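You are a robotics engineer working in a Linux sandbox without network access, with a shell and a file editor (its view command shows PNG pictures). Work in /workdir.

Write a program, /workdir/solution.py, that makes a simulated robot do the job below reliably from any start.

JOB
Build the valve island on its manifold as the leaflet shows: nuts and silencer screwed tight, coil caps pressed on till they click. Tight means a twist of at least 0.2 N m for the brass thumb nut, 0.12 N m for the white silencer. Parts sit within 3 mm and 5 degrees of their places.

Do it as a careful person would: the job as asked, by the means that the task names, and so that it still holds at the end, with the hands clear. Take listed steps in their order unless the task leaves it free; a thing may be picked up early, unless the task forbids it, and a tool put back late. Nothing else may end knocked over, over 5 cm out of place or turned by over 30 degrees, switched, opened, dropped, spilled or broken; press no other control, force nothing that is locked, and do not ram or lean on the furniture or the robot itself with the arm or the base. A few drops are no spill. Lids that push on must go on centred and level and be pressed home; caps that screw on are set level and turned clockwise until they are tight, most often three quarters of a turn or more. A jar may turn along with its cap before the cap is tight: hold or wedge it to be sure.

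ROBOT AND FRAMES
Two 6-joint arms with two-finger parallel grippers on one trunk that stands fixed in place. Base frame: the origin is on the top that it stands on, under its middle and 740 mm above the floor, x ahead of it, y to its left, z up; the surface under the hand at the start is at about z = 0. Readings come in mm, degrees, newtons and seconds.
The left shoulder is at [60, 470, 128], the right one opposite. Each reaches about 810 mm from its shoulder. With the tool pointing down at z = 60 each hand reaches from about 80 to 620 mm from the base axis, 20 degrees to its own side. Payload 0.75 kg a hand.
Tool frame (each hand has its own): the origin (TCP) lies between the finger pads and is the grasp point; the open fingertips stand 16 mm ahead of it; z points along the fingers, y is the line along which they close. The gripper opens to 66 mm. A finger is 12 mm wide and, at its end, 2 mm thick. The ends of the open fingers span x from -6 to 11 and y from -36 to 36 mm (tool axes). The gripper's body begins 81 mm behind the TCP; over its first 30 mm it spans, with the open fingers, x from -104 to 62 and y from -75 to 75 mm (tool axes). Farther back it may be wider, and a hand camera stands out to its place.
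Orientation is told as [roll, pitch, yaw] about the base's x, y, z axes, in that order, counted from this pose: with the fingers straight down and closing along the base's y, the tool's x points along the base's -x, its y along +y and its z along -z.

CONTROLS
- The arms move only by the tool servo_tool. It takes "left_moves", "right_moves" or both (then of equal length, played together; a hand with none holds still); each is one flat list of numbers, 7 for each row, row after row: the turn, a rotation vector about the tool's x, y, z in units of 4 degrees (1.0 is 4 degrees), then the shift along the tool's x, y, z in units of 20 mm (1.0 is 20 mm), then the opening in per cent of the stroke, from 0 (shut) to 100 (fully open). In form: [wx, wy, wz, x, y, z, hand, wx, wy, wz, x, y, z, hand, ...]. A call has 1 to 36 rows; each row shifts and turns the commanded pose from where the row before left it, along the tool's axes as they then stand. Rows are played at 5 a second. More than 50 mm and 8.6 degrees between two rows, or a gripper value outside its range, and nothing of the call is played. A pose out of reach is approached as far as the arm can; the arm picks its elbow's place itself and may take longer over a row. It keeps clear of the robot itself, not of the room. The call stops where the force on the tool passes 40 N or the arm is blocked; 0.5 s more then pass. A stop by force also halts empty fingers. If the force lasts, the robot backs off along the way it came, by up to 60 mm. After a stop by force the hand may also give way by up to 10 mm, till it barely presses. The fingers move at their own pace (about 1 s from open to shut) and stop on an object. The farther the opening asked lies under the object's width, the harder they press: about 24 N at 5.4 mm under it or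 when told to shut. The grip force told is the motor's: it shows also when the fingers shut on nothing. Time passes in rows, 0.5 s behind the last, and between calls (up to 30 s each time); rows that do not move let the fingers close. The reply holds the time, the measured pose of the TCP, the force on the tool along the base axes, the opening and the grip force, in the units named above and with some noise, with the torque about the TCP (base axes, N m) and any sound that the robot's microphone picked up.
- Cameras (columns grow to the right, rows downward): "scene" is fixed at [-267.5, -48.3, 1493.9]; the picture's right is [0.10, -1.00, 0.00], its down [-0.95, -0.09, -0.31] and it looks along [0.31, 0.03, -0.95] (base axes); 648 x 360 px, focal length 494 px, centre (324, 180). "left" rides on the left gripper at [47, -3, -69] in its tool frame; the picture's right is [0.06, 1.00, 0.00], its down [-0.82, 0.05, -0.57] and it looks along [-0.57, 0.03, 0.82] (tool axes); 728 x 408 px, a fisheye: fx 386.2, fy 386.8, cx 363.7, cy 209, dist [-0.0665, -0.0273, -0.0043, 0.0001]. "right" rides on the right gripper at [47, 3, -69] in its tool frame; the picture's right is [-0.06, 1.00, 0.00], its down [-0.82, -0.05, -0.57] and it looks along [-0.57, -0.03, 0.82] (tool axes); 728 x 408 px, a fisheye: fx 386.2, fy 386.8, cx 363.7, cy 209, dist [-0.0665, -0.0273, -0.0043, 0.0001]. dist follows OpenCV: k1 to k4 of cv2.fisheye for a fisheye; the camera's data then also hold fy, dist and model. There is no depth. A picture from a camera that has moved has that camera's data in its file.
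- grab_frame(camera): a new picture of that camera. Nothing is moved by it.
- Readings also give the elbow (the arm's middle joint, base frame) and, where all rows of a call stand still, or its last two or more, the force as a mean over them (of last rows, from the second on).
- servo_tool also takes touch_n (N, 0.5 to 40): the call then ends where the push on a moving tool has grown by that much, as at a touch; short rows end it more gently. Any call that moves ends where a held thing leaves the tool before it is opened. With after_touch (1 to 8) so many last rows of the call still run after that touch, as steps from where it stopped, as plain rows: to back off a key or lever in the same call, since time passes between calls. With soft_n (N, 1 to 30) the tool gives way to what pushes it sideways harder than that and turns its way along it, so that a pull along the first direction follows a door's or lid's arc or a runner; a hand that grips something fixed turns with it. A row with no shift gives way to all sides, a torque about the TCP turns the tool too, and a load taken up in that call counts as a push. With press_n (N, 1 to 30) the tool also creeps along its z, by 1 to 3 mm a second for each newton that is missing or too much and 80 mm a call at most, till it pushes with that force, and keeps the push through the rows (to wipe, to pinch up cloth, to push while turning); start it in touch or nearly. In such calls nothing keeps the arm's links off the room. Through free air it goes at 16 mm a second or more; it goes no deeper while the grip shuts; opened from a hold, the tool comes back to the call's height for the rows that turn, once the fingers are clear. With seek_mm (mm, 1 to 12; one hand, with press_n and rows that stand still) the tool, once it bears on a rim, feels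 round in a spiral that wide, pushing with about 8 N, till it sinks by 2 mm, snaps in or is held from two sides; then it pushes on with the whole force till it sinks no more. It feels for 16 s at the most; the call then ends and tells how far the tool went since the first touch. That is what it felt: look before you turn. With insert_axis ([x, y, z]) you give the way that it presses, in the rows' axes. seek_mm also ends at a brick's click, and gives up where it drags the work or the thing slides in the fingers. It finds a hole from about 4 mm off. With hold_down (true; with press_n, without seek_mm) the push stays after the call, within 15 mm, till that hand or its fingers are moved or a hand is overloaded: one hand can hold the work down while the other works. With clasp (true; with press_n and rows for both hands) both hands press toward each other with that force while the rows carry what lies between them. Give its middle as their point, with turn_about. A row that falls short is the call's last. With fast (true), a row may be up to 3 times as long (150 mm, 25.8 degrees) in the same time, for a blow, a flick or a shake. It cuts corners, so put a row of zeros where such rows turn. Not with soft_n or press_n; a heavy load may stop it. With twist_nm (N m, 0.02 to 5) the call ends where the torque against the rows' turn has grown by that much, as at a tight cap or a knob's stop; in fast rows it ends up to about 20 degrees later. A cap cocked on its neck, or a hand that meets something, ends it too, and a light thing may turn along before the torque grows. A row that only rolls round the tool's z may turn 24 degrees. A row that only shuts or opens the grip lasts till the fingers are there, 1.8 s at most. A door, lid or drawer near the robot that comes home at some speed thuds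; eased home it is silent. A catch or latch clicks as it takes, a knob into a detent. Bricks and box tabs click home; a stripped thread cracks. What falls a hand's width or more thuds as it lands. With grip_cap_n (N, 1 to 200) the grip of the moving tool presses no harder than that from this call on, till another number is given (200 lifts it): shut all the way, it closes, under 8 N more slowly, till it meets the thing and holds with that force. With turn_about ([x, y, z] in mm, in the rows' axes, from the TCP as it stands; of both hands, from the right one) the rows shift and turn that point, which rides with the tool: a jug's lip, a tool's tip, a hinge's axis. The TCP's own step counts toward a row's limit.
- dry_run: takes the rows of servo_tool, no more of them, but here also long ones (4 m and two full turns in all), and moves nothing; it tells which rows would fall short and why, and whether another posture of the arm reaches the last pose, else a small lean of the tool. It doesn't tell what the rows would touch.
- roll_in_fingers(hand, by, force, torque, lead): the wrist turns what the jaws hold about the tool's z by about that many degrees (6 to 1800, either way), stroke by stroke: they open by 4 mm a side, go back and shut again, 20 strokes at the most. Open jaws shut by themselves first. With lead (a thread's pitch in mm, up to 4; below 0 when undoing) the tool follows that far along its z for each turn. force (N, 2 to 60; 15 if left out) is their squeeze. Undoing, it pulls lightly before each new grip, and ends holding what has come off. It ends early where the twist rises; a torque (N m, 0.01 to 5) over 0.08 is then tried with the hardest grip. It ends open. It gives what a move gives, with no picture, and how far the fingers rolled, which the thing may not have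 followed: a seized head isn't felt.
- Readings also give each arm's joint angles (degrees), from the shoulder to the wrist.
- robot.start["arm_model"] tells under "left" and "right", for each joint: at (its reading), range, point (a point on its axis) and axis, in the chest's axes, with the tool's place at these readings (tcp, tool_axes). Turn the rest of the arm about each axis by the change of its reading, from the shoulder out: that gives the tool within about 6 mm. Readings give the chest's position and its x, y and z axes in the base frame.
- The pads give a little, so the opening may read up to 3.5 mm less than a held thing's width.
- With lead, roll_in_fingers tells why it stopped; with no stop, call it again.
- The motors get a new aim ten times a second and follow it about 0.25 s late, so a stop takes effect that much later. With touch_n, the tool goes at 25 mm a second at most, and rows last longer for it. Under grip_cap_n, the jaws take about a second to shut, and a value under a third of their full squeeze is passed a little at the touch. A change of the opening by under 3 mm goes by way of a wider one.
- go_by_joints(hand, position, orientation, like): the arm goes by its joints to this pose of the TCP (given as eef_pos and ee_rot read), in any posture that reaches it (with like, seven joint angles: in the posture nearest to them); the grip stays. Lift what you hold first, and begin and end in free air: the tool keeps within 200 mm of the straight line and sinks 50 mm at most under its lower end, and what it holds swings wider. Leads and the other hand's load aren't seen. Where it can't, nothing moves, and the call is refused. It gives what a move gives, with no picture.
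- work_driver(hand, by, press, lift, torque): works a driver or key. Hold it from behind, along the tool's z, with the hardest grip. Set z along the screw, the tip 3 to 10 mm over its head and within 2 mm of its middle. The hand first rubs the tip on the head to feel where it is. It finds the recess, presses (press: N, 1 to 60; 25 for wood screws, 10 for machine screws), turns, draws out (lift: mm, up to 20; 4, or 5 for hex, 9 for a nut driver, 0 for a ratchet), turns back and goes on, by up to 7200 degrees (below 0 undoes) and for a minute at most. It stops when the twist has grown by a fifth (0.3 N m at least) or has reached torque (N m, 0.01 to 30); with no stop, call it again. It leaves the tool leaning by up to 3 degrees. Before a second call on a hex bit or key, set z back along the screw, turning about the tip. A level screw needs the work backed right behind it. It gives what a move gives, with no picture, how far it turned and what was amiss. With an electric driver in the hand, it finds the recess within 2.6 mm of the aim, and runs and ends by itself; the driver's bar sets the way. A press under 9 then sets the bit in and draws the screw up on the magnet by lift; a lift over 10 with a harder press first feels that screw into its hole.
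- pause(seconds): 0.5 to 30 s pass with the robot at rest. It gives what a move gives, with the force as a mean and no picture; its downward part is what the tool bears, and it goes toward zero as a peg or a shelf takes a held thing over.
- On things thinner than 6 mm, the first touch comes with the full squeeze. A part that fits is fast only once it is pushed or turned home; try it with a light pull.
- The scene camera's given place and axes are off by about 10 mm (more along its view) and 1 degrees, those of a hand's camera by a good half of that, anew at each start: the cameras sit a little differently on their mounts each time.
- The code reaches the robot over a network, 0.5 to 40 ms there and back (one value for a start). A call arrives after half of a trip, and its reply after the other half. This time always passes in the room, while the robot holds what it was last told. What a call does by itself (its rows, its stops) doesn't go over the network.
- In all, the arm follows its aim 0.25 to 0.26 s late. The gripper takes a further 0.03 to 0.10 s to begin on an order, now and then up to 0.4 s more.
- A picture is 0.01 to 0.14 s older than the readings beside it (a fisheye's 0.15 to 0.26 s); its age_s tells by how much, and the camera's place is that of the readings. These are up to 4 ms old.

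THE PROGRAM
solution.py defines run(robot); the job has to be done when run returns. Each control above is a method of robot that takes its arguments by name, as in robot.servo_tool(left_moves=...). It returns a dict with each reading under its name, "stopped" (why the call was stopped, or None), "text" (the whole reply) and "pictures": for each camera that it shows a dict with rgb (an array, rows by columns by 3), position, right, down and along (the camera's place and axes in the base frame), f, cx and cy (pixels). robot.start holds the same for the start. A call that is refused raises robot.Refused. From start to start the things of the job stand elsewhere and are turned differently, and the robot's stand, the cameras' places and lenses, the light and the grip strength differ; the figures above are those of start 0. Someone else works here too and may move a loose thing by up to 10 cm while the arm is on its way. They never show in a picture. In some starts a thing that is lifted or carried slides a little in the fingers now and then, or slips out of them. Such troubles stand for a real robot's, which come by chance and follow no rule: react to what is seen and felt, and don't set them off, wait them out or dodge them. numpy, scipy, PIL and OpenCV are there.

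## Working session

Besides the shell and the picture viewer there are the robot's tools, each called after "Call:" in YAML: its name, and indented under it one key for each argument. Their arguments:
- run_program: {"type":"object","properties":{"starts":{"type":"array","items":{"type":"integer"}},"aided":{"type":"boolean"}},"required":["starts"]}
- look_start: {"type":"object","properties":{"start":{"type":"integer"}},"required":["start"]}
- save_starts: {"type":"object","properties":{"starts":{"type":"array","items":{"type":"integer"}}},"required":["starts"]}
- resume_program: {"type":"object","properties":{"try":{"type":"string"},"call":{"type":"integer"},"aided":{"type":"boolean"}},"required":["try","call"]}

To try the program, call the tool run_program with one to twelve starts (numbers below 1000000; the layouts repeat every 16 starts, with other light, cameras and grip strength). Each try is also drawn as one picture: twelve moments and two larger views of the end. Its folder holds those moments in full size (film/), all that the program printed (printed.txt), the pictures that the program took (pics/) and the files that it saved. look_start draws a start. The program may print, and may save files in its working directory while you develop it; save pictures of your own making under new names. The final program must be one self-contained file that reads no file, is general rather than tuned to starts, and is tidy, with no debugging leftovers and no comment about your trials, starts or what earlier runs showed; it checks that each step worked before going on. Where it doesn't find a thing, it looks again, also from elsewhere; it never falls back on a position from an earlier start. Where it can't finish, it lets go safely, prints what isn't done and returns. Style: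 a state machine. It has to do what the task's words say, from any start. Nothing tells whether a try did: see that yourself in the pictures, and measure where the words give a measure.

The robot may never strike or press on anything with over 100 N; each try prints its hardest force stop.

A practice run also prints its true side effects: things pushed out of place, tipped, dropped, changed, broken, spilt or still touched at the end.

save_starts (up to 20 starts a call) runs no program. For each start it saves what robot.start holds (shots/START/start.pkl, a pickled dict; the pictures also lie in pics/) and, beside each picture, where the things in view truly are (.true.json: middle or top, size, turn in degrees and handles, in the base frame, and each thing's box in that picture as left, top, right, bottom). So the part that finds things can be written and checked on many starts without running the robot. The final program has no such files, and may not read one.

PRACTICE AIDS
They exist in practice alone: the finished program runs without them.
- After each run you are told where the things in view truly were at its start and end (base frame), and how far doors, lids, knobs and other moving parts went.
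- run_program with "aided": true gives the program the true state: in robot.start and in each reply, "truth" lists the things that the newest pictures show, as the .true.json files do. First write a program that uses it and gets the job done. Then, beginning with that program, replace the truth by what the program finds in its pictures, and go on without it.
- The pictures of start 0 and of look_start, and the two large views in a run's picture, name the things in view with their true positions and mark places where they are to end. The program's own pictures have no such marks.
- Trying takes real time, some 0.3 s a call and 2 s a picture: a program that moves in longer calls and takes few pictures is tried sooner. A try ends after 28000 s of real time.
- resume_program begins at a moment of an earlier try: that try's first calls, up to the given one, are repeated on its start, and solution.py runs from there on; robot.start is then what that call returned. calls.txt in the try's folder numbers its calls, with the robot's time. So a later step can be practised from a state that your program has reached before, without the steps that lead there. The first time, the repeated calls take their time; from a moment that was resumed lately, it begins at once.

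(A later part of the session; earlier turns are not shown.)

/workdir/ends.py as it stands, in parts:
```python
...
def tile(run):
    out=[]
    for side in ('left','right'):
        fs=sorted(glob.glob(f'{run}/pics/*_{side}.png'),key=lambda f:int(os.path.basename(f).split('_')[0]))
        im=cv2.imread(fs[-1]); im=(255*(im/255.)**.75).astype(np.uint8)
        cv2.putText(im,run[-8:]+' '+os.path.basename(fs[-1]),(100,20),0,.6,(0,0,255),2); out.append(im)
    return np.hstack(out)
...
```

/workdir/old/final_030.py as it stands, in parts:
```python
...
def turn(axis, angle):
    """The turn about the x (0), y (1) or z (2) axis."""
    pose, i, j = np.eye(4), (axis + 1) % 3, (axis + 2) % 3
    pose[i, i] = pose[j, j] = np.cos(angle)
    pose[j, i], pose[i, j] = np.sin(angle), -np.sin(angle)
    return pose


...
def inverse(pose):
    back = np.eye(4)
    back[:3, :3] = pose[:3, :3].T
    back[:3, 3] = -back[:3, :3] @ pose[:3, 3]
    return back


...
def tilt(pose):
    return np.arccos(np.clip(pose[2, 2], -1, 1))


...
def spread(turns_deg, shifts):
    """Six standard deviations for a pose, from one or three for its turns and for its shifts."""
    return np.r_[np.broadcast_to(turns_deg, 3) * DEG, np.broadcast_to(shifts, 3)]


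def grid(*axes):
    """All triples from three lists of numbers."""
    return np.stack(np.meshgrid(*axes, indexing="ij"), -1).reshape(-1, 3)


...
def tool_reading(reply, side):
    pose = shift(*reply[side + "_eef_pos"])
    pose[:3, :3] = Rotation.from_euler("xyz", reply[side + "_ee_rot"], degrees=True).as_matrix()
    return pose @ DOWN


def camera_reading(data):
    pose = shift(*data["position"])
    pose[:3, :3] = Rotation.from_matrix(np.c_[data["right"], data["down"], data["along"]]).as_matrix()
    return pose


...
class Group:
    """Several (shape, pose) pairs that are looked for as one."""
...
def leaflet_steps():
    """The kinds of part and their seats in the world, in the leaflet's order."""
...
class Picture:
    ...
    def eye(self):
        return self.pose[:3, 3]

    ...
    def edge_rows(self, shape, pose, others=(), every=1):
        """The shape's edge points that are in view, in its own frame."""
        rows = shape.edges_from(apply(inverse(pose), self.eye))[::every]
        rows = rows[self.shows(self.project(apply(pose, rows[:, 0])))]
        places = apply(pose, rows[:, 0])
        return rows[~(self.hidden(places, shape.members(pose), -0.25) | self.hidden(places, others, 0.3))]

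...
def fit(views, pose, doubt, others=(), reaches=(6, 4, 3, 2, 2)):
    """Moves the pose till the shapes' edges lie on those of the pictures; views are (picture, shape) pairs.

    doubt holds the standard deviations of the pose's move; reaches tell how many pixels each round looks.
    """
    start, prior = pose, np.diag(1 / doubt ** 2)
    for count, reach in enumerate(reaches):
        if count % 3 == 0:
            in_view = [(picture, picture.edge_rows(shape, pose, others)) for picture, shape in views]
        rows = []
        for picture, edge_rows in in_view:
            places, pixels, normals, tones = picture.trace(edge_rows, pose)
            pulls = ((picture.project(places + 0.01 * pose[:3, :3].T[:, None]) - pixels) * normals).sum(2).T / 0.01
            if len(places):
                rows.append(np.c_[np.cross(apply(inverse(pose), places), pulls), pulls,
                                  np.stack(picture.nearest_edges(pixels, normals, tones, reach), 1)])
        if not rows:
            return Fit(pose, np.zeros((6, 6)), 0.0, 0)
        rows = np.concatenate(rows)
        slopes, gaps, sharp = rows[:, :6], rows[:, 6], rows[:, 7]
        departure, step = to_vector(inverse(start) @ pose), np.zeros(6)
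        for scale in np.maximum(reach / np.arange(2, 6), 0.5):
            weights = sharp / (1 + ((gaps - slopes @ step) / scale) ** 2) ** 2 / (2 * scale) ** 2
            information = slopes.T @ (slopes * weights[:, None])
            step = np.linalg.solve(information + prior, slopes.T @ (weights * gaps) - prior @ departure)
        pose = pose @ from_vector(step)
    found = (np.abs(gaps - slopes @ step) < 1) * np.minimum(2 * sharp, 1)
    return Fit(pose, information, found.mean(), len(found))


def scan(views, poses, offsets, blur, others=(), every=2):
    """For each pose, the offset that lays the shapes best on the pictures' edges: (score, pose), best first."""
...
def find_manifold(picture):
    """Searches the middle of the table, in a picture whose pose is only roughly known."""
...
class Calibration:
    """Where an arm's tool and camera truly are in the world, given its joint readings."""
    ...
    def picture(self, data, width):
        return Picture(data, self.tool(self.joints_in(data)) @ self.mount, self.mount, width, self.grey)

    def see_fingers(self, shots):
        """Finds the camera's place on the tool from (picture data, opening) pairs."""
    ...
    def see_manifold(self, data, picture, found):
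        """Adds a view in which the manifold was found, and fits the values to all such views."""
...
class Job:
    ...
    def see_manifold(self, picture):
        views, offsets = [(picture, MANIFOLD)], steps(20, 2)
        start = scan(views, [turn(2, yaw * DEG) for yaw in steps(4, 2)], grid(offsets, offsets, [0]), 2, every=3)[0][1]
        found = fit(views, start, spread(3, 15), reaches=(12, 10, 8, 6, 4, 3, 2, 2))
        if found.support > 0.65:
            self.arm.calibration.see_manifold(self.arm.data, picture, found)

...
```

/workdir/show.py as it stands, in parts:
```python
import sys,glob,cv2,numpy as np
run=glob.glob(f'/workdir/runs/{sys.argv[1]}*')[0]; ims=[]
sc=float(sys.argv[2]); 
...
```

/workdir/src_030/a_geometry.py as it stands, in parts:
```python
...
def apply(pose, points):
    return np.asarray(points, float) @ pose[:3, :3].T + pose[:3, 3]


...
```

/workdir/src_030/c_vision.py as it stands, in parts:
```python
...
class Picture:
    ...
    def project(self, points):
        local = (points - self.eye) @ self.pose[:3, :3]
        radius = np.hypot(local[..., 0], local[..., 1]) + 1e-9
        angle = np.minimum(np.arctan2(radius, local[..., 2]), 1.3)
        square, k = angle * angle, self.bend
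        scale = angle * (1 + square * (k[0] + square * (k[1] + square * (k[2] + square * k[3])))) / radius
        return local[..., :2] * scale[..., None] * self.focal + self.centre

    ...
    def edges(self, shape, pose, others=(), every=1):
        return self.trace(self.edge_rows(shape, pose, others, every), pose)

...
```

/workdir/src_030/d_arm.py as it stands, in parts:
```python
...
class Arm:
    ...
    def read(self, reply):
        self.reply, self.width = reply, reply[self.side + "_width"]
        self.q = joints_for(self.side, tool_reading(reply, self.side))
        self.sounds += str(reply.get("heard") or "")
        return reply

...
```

View /workdir/v/a.png

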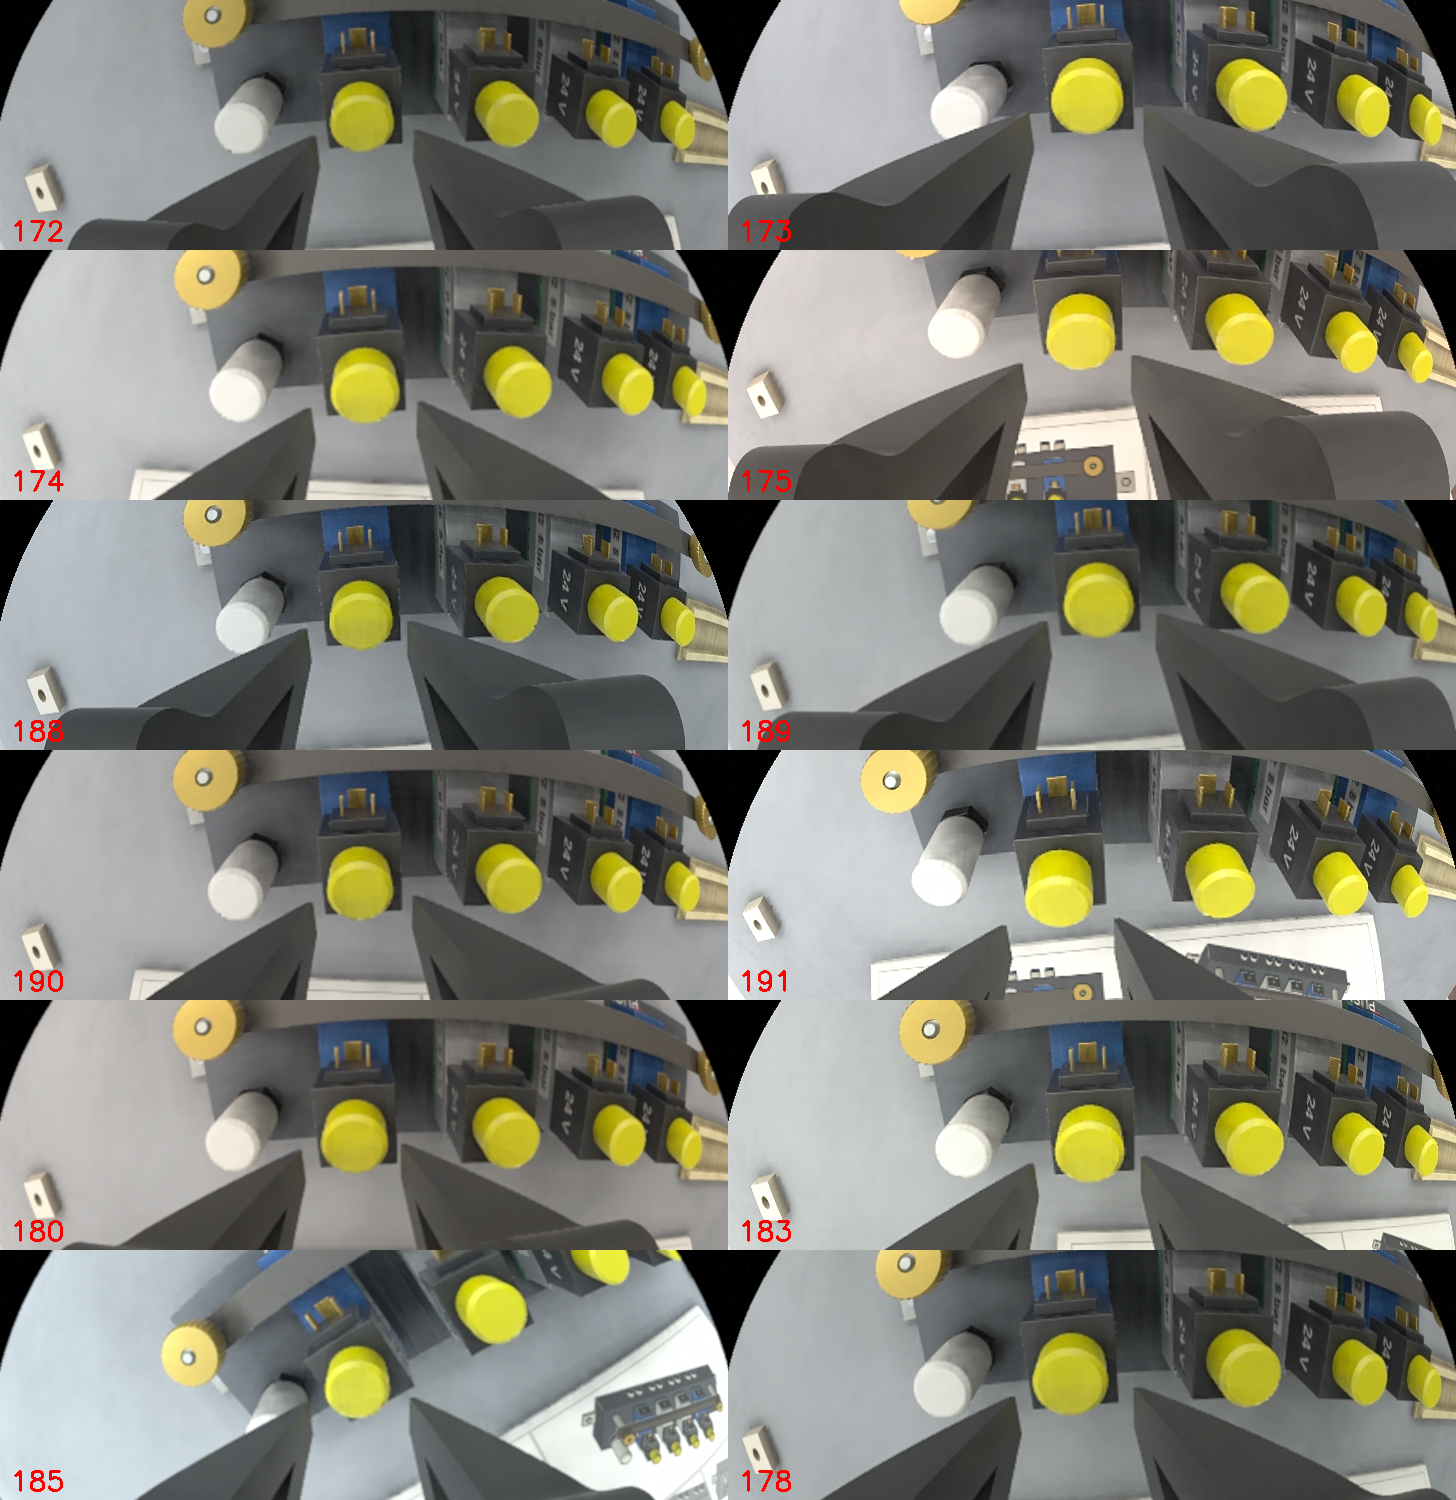

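```bash
cd /workdir; export OMP_NUM_THREADS=1 OPENBLAS_NUM_THREADS=1; ls shots | head -3; ls runs/031_start175/pics | grep png | sort -n | head -24 | tr '\n' ' '; cat > measure.py <<'E'
"""measures nuts and silencer against the island in the saved pictures of a try"""
import sys,glob,os,json,pickle,importlib.util,numpy as np,cv2
sp=importlib.util.spec_from_file_location('sol','/workdir/old/final_030.py'); m=importlib.util.module_from_spec(sp); sys.modules['sol']=m; sp.loader.exec_module(m)
np.set_printoptions(precision=1,suppress=True)
S=pickle.load(open(sorted(glob.glob('/workdir/shots/*/start.pkl'))[0],'rb'))
def load(f):
    d=json.load(open(f[:-3]+'json')); d['rgb']=cv2.imread(f)[...,::-1].copy(); return d
steps=m.leaflet_steps()
for run in sys.argv[1:]:
    res={9:[],10:[],11:[]}; files={}; cal={}
    for side in ('left','right'):
        fs=sorted(glob.glob(f'{run}/pics/*_{side}.png'),key=lambda f:int(os.path.basename(f).split('_')[0]))
        fs=[f for f in fs if not os.path.basename(f).startswith('000')]
        c=m.Calibration(side,m.inverse(m.tool_reading(S,side))@m.camera_reading(S['pictures'][side]))
        c.see_fingers([(load(fs[0]),23),(load(fs[1]),66)])
        for f in fs[2:9]:
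            d=load(f); p=c.picture(d,66); v=[(p,m.MANIFOLD)]
            if not c.sightings: r=m.find_manifold(p)
            else:
                o=m.steps(20,2); r=m.fit(v,m.scan(v,[m.turn(2,y*m.DEG) for y in m.steps(4,2)],m.grid(o,o,[0]),2,every=3)[0][1],m.spread(3,15),reaches=(12,10,8,6,4,3,2,2))
            if r.support>.68: c.see_manifold(d,p,r)
        files[side],cal[side]=fs,c
    num=lambda f:int(os.path.basename(f).split('_')[0])
    late=sorted([(num(f),s,f) for s in files for f in files[s]])[-36:]
    base=[(m.MANIFOLD,np.eye(4))]+[(k.shape,T) for k,T in steps[:9]]
    rest=[(k.shape,T) for k,T in steps[9:]]
    pics=[]
    for n,s,f in late:
        p=cal[s].picture(load(f),30)
        r=m.fit([(p,m.Group(base))],np.eye(4),m.spread(.3,2),rest,reaches=(6,5,4,3,2,2))
        if r.support>.45 and r.points>120: p.pose=m.inverse(r.pose)@p.pose; pics.append(p)
    out=[]
    for i,name in ((9,'nutL'),(10,'nutR'),(11,'sil')):
        k,T=steps[i]; oth=base+[t for j,t in enumerate(rest) if j!=i-9]
        sh=[len(p.edge_rows(k.shape,T,oth))/np.linalg.norm(p.eye-T[:3,3]) for p in pics]
        v=[(pics[j],k.shape) for j in np.argsort(sh)[::-1][:6] if sh[j]>0]
        st=m.scan(v,[T],m.grid(m.steps(1.5,.75),m.steps(1.5,.75),m.steps(8,.5)),1.5,oth)[0][1]
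        r=m.fit(v,st,m.spread(2,1),oth)
        out.append(f"{name} {(r.pose-T)[:3,3]} tilt {m.tilt(r.pose)/m.DEG:.1f} s{r.support:.2f} v{len(v)}")
    print(run[-8:],' | '.join(out),flush=True)
E
(python3 measure.py runs/030_start1* > /tmp/m1.txt 2>&1 &) ; python3 measure.py runs/031_start1* > /tmp/m2.txt 2>&1; sleep 20; cat /tmp/m1.txt /tmp/m2.txt
```

```text
0
1
10
000_left.png 000_right.png 000_scene.png 017_left.png 019_left.png 023_left.png 027_left.png 030_left.png 034_left.png 038_left.png 042_left.png 049_right.png 052_right.png 055_right.png 059_right.png 062_right.png 066_right.png 070_right.png 074_right.png 080_left.png 084_left.png 088_left.png 091_left.png 095_left.png start160 nutL [ 0.7 -0.2 -0.3] tilt 1.4 s0.67 v6 | nutR [ 0.8  0.2 -0.7] tilt 0.4 s0.50 v6 | sil [ 0.5 -0.1  1.3] tilt 0.6 s0.44 v6
start161 nutL [-0.3 -0.4 -0.2] tilt 1.3 s0.57 v6 | nutR [-0.5  0.3 -0.6] tilt 0.3 s0.69 v6 | sil [-0.2 -0.   1. ] tilt 0.1 s0.51 v6
start162 nutL [-0.2 -0.2 -0.4] tilt 1.2 s0.71 v6 | nutR [ 0.  -0.5 -0.6] tilt 0.8 s0.87 v6 | sil [0.  0.2 2.1] tilt 0.2 s0.85 v6
start163 nutL [-0.8 -0.3  0.1] tilt 1.7 s0.77 v6 | nutR [-0.4  0.4 -0.4] tilt 0.8 s0.82 v6 | sil [-0.4  0.1  1.3] tilt 0.4 s0.73 v6
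start164 nutL [-0.3  0.6 -1.1] tilt 1.5 s0.79 v6 | nutR [-0.8 -0.4 -0.6] tilt 0.2 s0.80 v6 | sil [-0.3 -0.4  0.2] tilt 0.4 s0.72 v6
start165 nutL [-0.5  1.  -1.3] tilt 1.4 s0.73 v6 | nutR [ 0.2  0.4 -0.4] tilt 1.0 s0.84 v6 | sil [0.  0.4 1.2] tilt 0.2 s0.74 v6
start166 nutL [-0.3 -0.5 -0.3] tilt 1.3 s0.81 v6 | nutR [-0.2 -1.6 -1.4] tilt 1.1 s0.78 v6 | sil [0.2 0.1 1.5] tilt 0.1 s0.68 v6
start167 nutL [-0.3  0.2 -0.9] tilt 1.2 s0.58 v6 | nutR [-0.2 -0.2 -0.8] tilt 0.1 s0.79 v6 | sil [-0.5  0.2  1.8] tilt 0.1 s0.71 v6
start168 nutL [-0.8 -0.6  0.3] tilt 2.7 s0.55 v6 | nutR [ 0.   0.1 -0.3] tilt 0.9 s0.66 v6 | sil [ 0.3 -0.2  0.6] tilt 0.4 s0.55 v6
start169 nutL [ 0.  -0.1 -0.4] tilt 1.3 s0.89 v6 | nutR [ 0.3 -0.6 -1.4] tilt 0.1 s0.88 v6 | sil [0.3 0.1 0.9] tilt 0.3 s0.81 v6
start170 nutL [-0.5  0.6 -1. ] tilt 1.2 s0.63 v6 | nutR [-0.2 -0.2  5.7] tilt 1.8 s0.49 v6 | sil [-0.2  0.1  2.3] tilt 0.3 s0.36 v6
start171 nutL [ 0.  -0.4 -0.6] tilt 0.5 s0.59 v6 | nutR [ 0.4  1.2 -0.6] tilt 1.4 s0.63 v6 | sil [0.3 0.1 0.3] tilt 0.3 s0.64 v6
start172 nutL [-0.7  1.3 -1.6] tilt 2.4 s0.63 v6 | nutR [-1.  0. -1.] tilt 1.3 s0.74 v6 | sil [-0.9 -0.1  0. ] tilt 1.1 s0.55 v6
start173 nutL [ 0.1  0.6 -3. ] tilt 0.9 s0.44 v6 | nutR [ 0.3 -0.2  0.2] tilt 0.4 s0.45 v6 | sil [0.2 0.1 1. ] tilt 0.1 s0.63 v6
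start174 nutL [ 0.4  0.5 -0.8] tilt 1.6 s0.83 v6 | nutR [ 0.5  0.3 -0.1] tilt 0.5 s0.82 v6 | sil [ 0.2 -0.2  0.9] tilt 0.2 s0.70 v6
start175 nutL [-0.2 -0.1 -0.2] tilt 0.6 s0.48 v6 | nutR [-0.3 -0.8 -1. ] tilt 0.7 s0.59 v6 | sil [0.  0.5 1.2] tilt 0.2 s0.52 v6
start178 nutL [-0.2 -1.8  0.7] tilt 1.4 s0.68 v6 | nutR [ 0.7 -0.2 -1.1] tilt 0.5 s0.72 v6 | sil [ 0.6 -0.1 -0. ] tilt 0.3 s0.58 v6
start180 nutL [-0.3  1.  -1.2] tilt 1.0 s0.64 v6 | nutR [0.5 0.3 0. ] tilt 1.1 s0.56 v6 | sil [0.3 0.4 0.9] tilt 0.7 s0.47 v6
start183 nutL [ 0.1  0.3 -0.6] tilt 1.1 s0.73 v6 | nutR [ 0.7  0.3 -0.6] tilt 0.3 s0.78 v6 | sil [0.2 0.4 2.4] tilt 0.2 s0.57 v6
start185 nutL [-0.7 -0.3  0. ] tilt 0.3 s0.70 v6 | nutR [-0.5 -1.1 -1.3] tilt 0.3 s0.91 v6 | sil [-0.1  0.   0.6] tilt 0.7 s0.76 v6
start188 nutL [ 0.3  0.4 -1. ] tilt 1.9 s0.80 v6 | nutR [ 0.7  0.4 -0.5] tilt 0.6 s0.50 v6 | sil [1.7 0.3 0.5] tilt 2.8 s0.45 v6
start189 nutL [-0.  -0.2 -0.7] tilt 1.5 s0.56 v6 | nutR [ 0.2  0.2 -0.7] tilt 0.7 s0.73 v6 | sil [ 0.1 -0.3  0.4] tilt 0.3 s0.51 v6
start190 nutL [-0.1 -0.1 -0. ] tilt 1.0 s0.77 v6 | nutR [-0.5  0.4  0.2] tilt 0.1 s0.90 v6 | sil [-0.7  0.2  2. ] tilt 0.1 s0.81 v6
start191 nutL [ 0.3  0.1 -0.7] tilt 0.8 s0.60 v6 | nutR [ 0.5 -0.1 -1.1] tilt 0.1 s0.76 v6 | sil [ 1.   0.1 -0.4] tilt 0.2 s0.62 v6
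```

```bash
cd /workdir; export OMP_NUM_THREADS=1 OPENBLAS_NUM_THREADS=1; cat > measure2.py <<'E'
import re
src=open('/workdir/measure.py').read()
src=src.replace("[-36:]","[-75:]").replace("        out.append(","""        row=[]
        for p,_ in v[:6]:
            u=p.project(m.apply(T,[(0,0,k.top*.6)]))[0]; q=cv2.getRectSubPix((255*(p.rgb/255.)**.7).astype(np.uint8),(120,120),tuple(map(float,u))); q=cv2.resize(q,None,fx=2,fy=2,interpolation=cv2.INTER_CUBIC)
            for e in p.edges(k.shape,T,oth,2)[1]: cv2.circle(q,tuple(((e-u+59.5+.25)*2*16).astype(int).tolist()),9,(255,0,0),-1,cv2.LINE_AA,4)
            row.append(q)
        while len(row)<6: row.append(row[0]*0)
        cv2.putText(row[0],run[-3:]+name,(4,20),0,.7,(0,0,255),2)
        if run[-3:]+name in os.environ['WANT']: ROWS.append(np.hstack(row))
        out.append(""")
ROWS=[]
exec(src)
cv2.imwrite('/workdir/v/a.png',np.vstack(ROWS)[...,::-1])
E
WANT="170nutR 173nutL 170sil 183sil 162sil 190sil" python3 measure2.py runs/030_start170 runs/031_start173 runs/031_start183 runs/030_start162 runs/031_start190
```

```text
start170 nutL [-0.2  0.8 -1.6] tilt 0.9 s0.22 v6 | nutR [-0.3  0.2  5.3] tilt 0.6 s0.37 v6 | sil [0.4 0.4 3.7] tilt 0.6 s0.24 v6
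start173 nutL [-0.2  0.8 -2.2] tilt 1.6 s0.28 v6 | nutR [ 0.3 -0.2  0.2] tilt 0.4 s0.45 v6 | sil [0.2 0.  0.9] tilt 0.2 s0.59 v6
start183 nutL [-0.1  0.7 -1.1] tilt 0.8 s0.30 v6 | nutR [ 0.8 -0.2 -2.1] tilt 0.7 s0.22 v6 | sil [0.2 0.4 2.4] tilt 0.2 s0.57 v6
start162 nutL [-0.1  0.3 -0.7] tilt 1.9 s0.40 v6 | nutR [-1.9  1.7 -6.5] tilt 0.2 s0.18 v6 | sil [-0.   0.2  2.4] tilt 0.3 s0.63 v6
start190 nutL [-0.7 -1.3  1.8] tilt 0.7 s0.53 v6 | nutR [-0.4 -0.  -0.5] tilt 0.6 s0.71 v6 | sil [-0.3  0.   1.3] tilt 0.2 s0.64 v6
```

View /workdir/v/a.png

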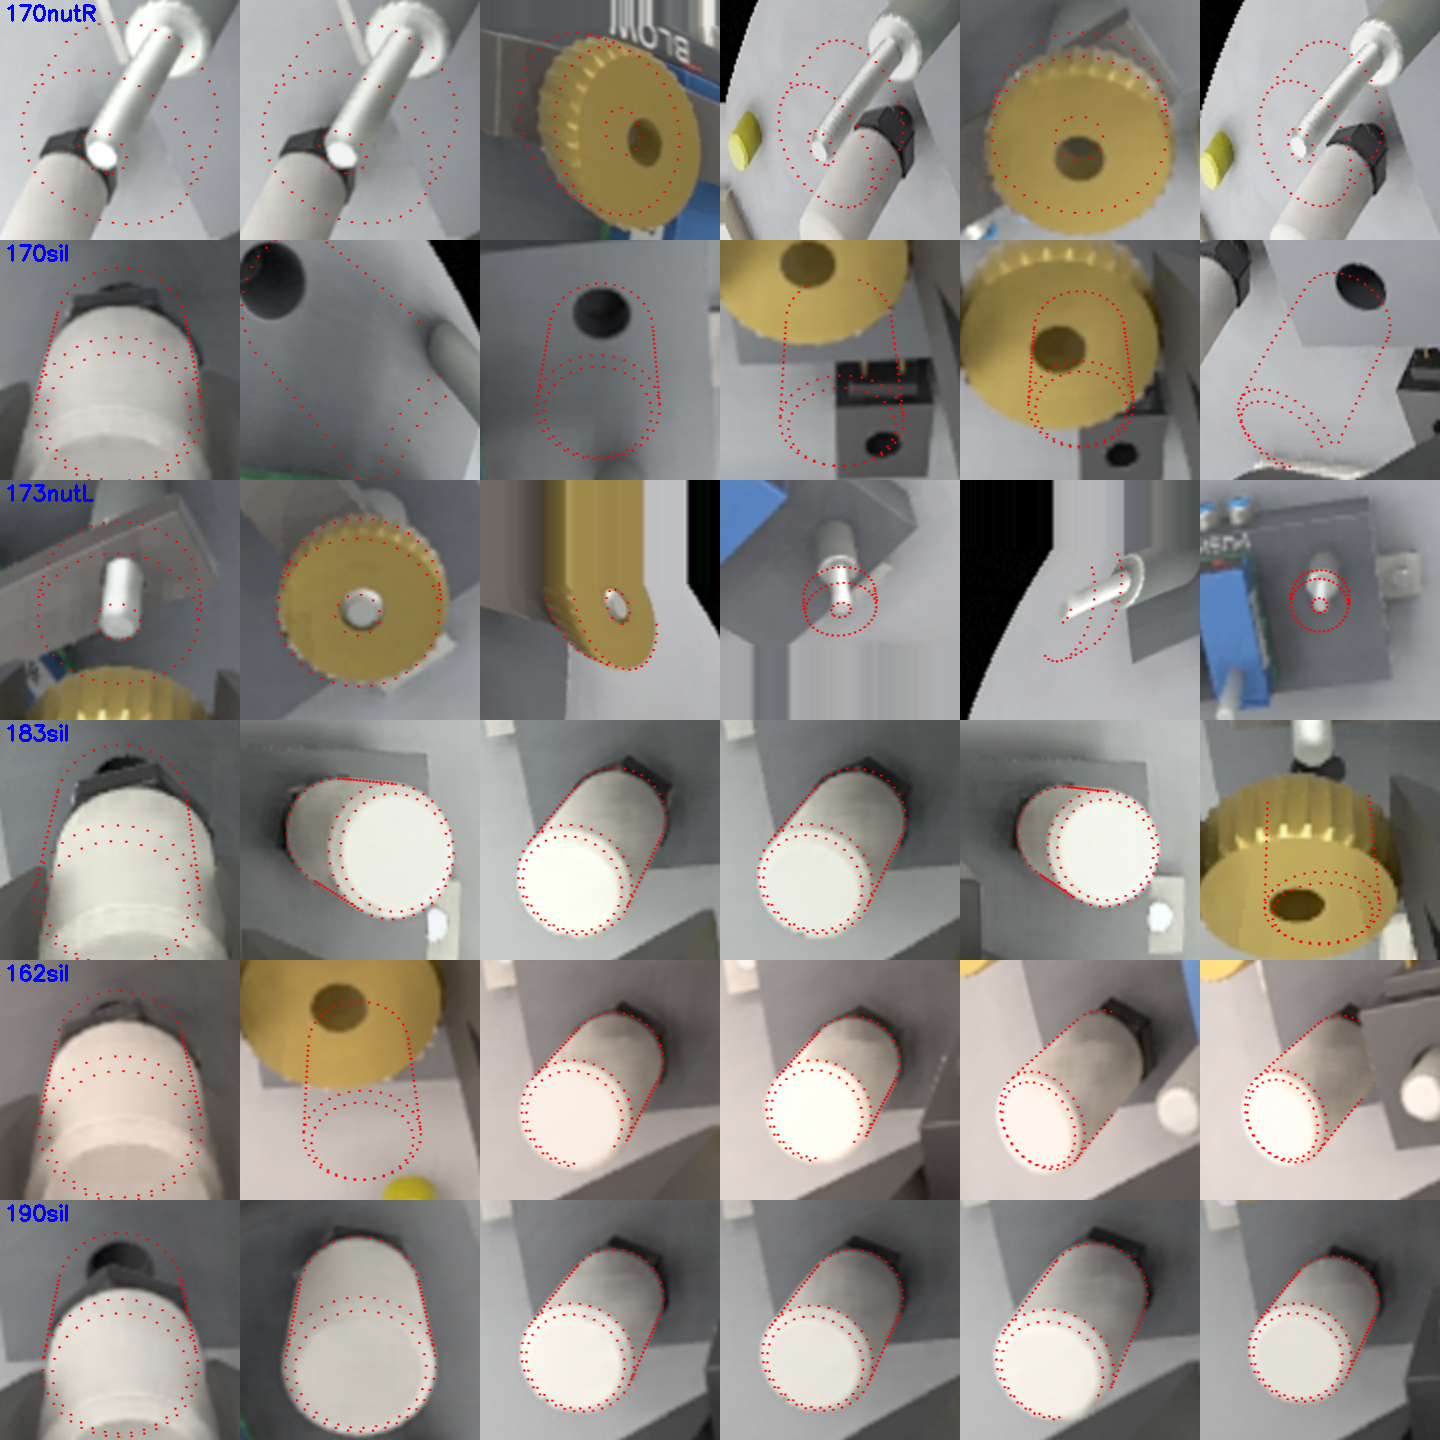

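```bash
cd /workdir; ls runs/030_start170/pics | grep png | sort -n | tail -48 | tr '\n' ' '; echo; awk '$1>=440 && $1<=640 {printf "%s:%s:%s ",$1,$2,substr($4,1,4)}' runs/030_start170/calls.txt; cat > pics.py <<'E'
import sys,glob,cv2,numpy as np,os
run=glob.glob(f'runs/{sys.argv[1]}*')[0]; sc=float(sys.argv[2]); ims=[]
for n in sys.argv[3:]:
    f=glob.glob(f'{run}/pics/{int(n):03d}_*.png')[0]; im=cv2.imread(f); im=(255*(im/255.)**.75).astype(np.uint8)
    im=cv2.resize(im,None,fx=sc,fy=sc,interpolation=cv2.INTER_AREA); cv2.putText(im,n,(5,im.shape[0]-8),0,.7,(0,0,255),2); ims.append(im)
k=max(1,int(1500//(728*sc)))
while len(ims)%k: ims.append(ims[0]*0)
cv2.imwrite('v/a.png',np.vstack([np.hstack(ims[i:i+k]) for i in range(0,len(ims),k)]))
E
```

```text
394_left.png 398_left.png 408_left.png 418_right.png 430_right.png 440_right.png 447_left.png 450_left.png 453_left.png 464_left.png 476_left.png 482_right.png 492_right.png 606_right.png 610_right.png 622_right.png 629_right.png 657_right.png 660_right.png 664_right.png 668_right.png 677_right.png 715_right.png 719_right.png 723_right.png 734_right.png 746_right.png 752_right.png 763_right.png 776_right.png 780_right.png 791_right.png 804_right.png 808_right.png 817_right.png 830_right.png 834_right.png 843_right.png 852_right.png 856_right.png 865_right.png 873_right.png 877_right.png 886_right.png 893_right.png 898_right.png 908_right.png 915_right.png 
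440:701.1:serv 441:702.9:serv 442:706.7:serv 443:706.8:grab 444:709.1:serv 445:710.2:serv 446:711.6:serv 447:712.7:serv 448:713.5:serv 449:714.8:serv 450:715.9:serv 451:717.9:serv 452:721.0:serv 453:723.1:serv 454:724.5:serv 455:730.0:serv 456:731.4:serv 457:734.9:serv 458:736.2:serv 459:741.8:serv 460:743.1:serv 461:746.6:serv 462:749.0:serv 463:750.5:serv 464:757.3:serv 465:758.6:serv 466:762.2:serv 467:764.5:serv 468:766.0:serv 469:772.0:serv 470:773.3:serv 471:776.9:serv 472:779.2:serv 473:780.7:serv 474:786.3:serv 475:787.6:serv 476:791.1:serv 477:793.5:serv 478:795.0:serv 479:801.0:serv 480:802.3:serv 481:805.9:serv 482:808.2:serv 483:809.7:serv 484:816.1:serv 485:817.4:serv 486:821.0:serv 487:822.5:serv 488:829.6:serv 489:831.0:serv 490:834.5:serv 491:835.9:serv 492:842.6:serv 493:843.9:serv 494:847.5:serv 495:849.8:serv 496:851.3:serv 497:854.2:serv 498:854.9:go_b 499:856.3:serv 500:857.4:serv 501:859.7:serv 502:862.1:serv 503:863.6:serv 504:864.8:serv 505:865.9:serv 506:867.0:serv 507:868.2:serv 508:869.3:serv 509:870.4:serv 510:871.6:serv 511:872.7:serv 512:873.8:serv 513:875.0:serv 514:876.1:serv 515:877.2:serv 516:878.4:serv 517:879.5:serv 518:880.7:serv 519:882.0:serv 520:883.1:serv 521:884.7:serv 522:885.8:serv 523:886.9:serv 524:888.1:serv 525:889.2:serv 526:890.3:serv 527:891.5:serv 528:892.6:serv 529:893.7:serv 530:894.9:serv 531:896.0:serv 532:897.1:serv 533:898.3:serv 534:899.4:serv 535:900.5:serv 536:901.7:serv 537:903.0:serv 538:904.1:serv 539:906.5:serv 540:908.8:serv 541:910.2:serv 542:911.3:serv 543:912.4:serv 544:913.6:serv 545:914.7:serv 546:915.8:serv 547:917.0:serv 548:918.1:serv 549:919.2:serv 550:920.6:serv 551:922.1:serv 552:922.1:grab 553:922.8:dry_ 554:924.0:serv 555:929.8:serv 556:929.8:grab 557:930.6:go_b 558:931.9:serv 559:933.3:serv 560:935.4:serv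 561:937.1:serv 562:938.1:serv 563:939.0:serv 564:939.9:serv 565:941.3:serv 566:943.0:serv 567:949.7:serv 568:949.7:grab 569:952.0:serv 570:954.4:serv 571:956.7:serv 572:959.1:serv 573:960.2:serv 574:960.2:grab 575:970.9:serv 576:971.6:go_b 577:972.4:serv 578:973.7:serv 579:974.9:serv 580:977.8:serv 581:980.1:serv 582:981.6:serv 583:982.8:serv 584:983.6:go_b 585:984.9:serv 586:986.5:serv 587:987.6:serv 588:989.8:serv 589:991.1:serv 590:992.2:serv 591:993.4:serv 592:994.5:serv 593:995.6:serv 594:996.8:serv 595:997.9:serv 596:999.0:serv 597:1000.1:serv 598:1001.3:serv 599:1002.4:serv 600:1004.6:serv 601:1006.1:serv 602:1006.1:grab 603:1007.2:serv 604:1009.2:serv 605:1009.2:grab 606:1010.3:serv 607:1014.2:serv 608:1014.3:grab 609:1015.1:dry_ 610:1016.1:serv 611:1019.5:serv 612:1019.5:grab 613:1020.3:go_b 614:1021.4:serv 615:1022.5:serv 616:1024.7:serv 617:1026.6:serv 618:1028.0:serv 619:1029.7:serv 620:1031.7:serv 621:1031.7:grab 622:1034.0:serv 623:1036.3:serv 624:1037.5:serv 625:1038.6:serv 626:1039.3:serv 627:1040.7:serv 628:1041.8:serv 629:1044.5:serv 630:1046.9:serv 631:1048.6:serv 632:1058.9:serv 633:1060.3:serv 634:1063.8:serv 635:1066.2:serv 636:1067.7:serv 637:1075.6:serv 638:1077.0:serv 639:1080.5:serv 640:1082.8:serv 
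```

```bash
cd /workdir; python3 pics.py 030_start170 0.68 492 606 610 622 629 657 660 664 668 677 715 719 723 734 915; awk '$1>=550 && $1<=690 {printf "%s:%s:%s ",$1,$2,substr($4,1,4)}' runs/030_start170/calls.txt | cut -c1500-
```

```text
:serv 647:1111.1:serv 648:1111.8:go_b 649:1113.2:serv 650:1114.3:serv 651:1116.0:serv 652:1117.2:serv 653:1118.3:serv 654:1119.4:serv 655:1120.6:serv 656:1121.9:serv 657:1123.6:serv 658:1123.7:grab 659:1124.7:serv 660:1126.7:serv 661:1126.7:grab 662:1127.1:dry_ 663:1128.0:serv 664:1130.2:serv 665:1130.2:grab 666:1131.1:go_b 667:1132.3:serv 668:1133.6:serv 669:1135.8:serv 670:1138.1:serv 671:1140.4:serv 672:1142.4:serv 673:1143.7:serv 674:1145.4:serv 675:1149.7:serv 676:1149.7:grab 677:1152.1:serv 678:1154.5:serv 679:1155.6:serv 680:1156.9:serv 681:1158.2:serv 682:1159.6:serv 683:1160.9:serv 684:1162.0:serv 685:1162.8:serv 686:1164.1:serv 687:1165.9:serv 688:1165.9:grab 689:1166.2:dry_ 690:1166.2:dry_ 
```

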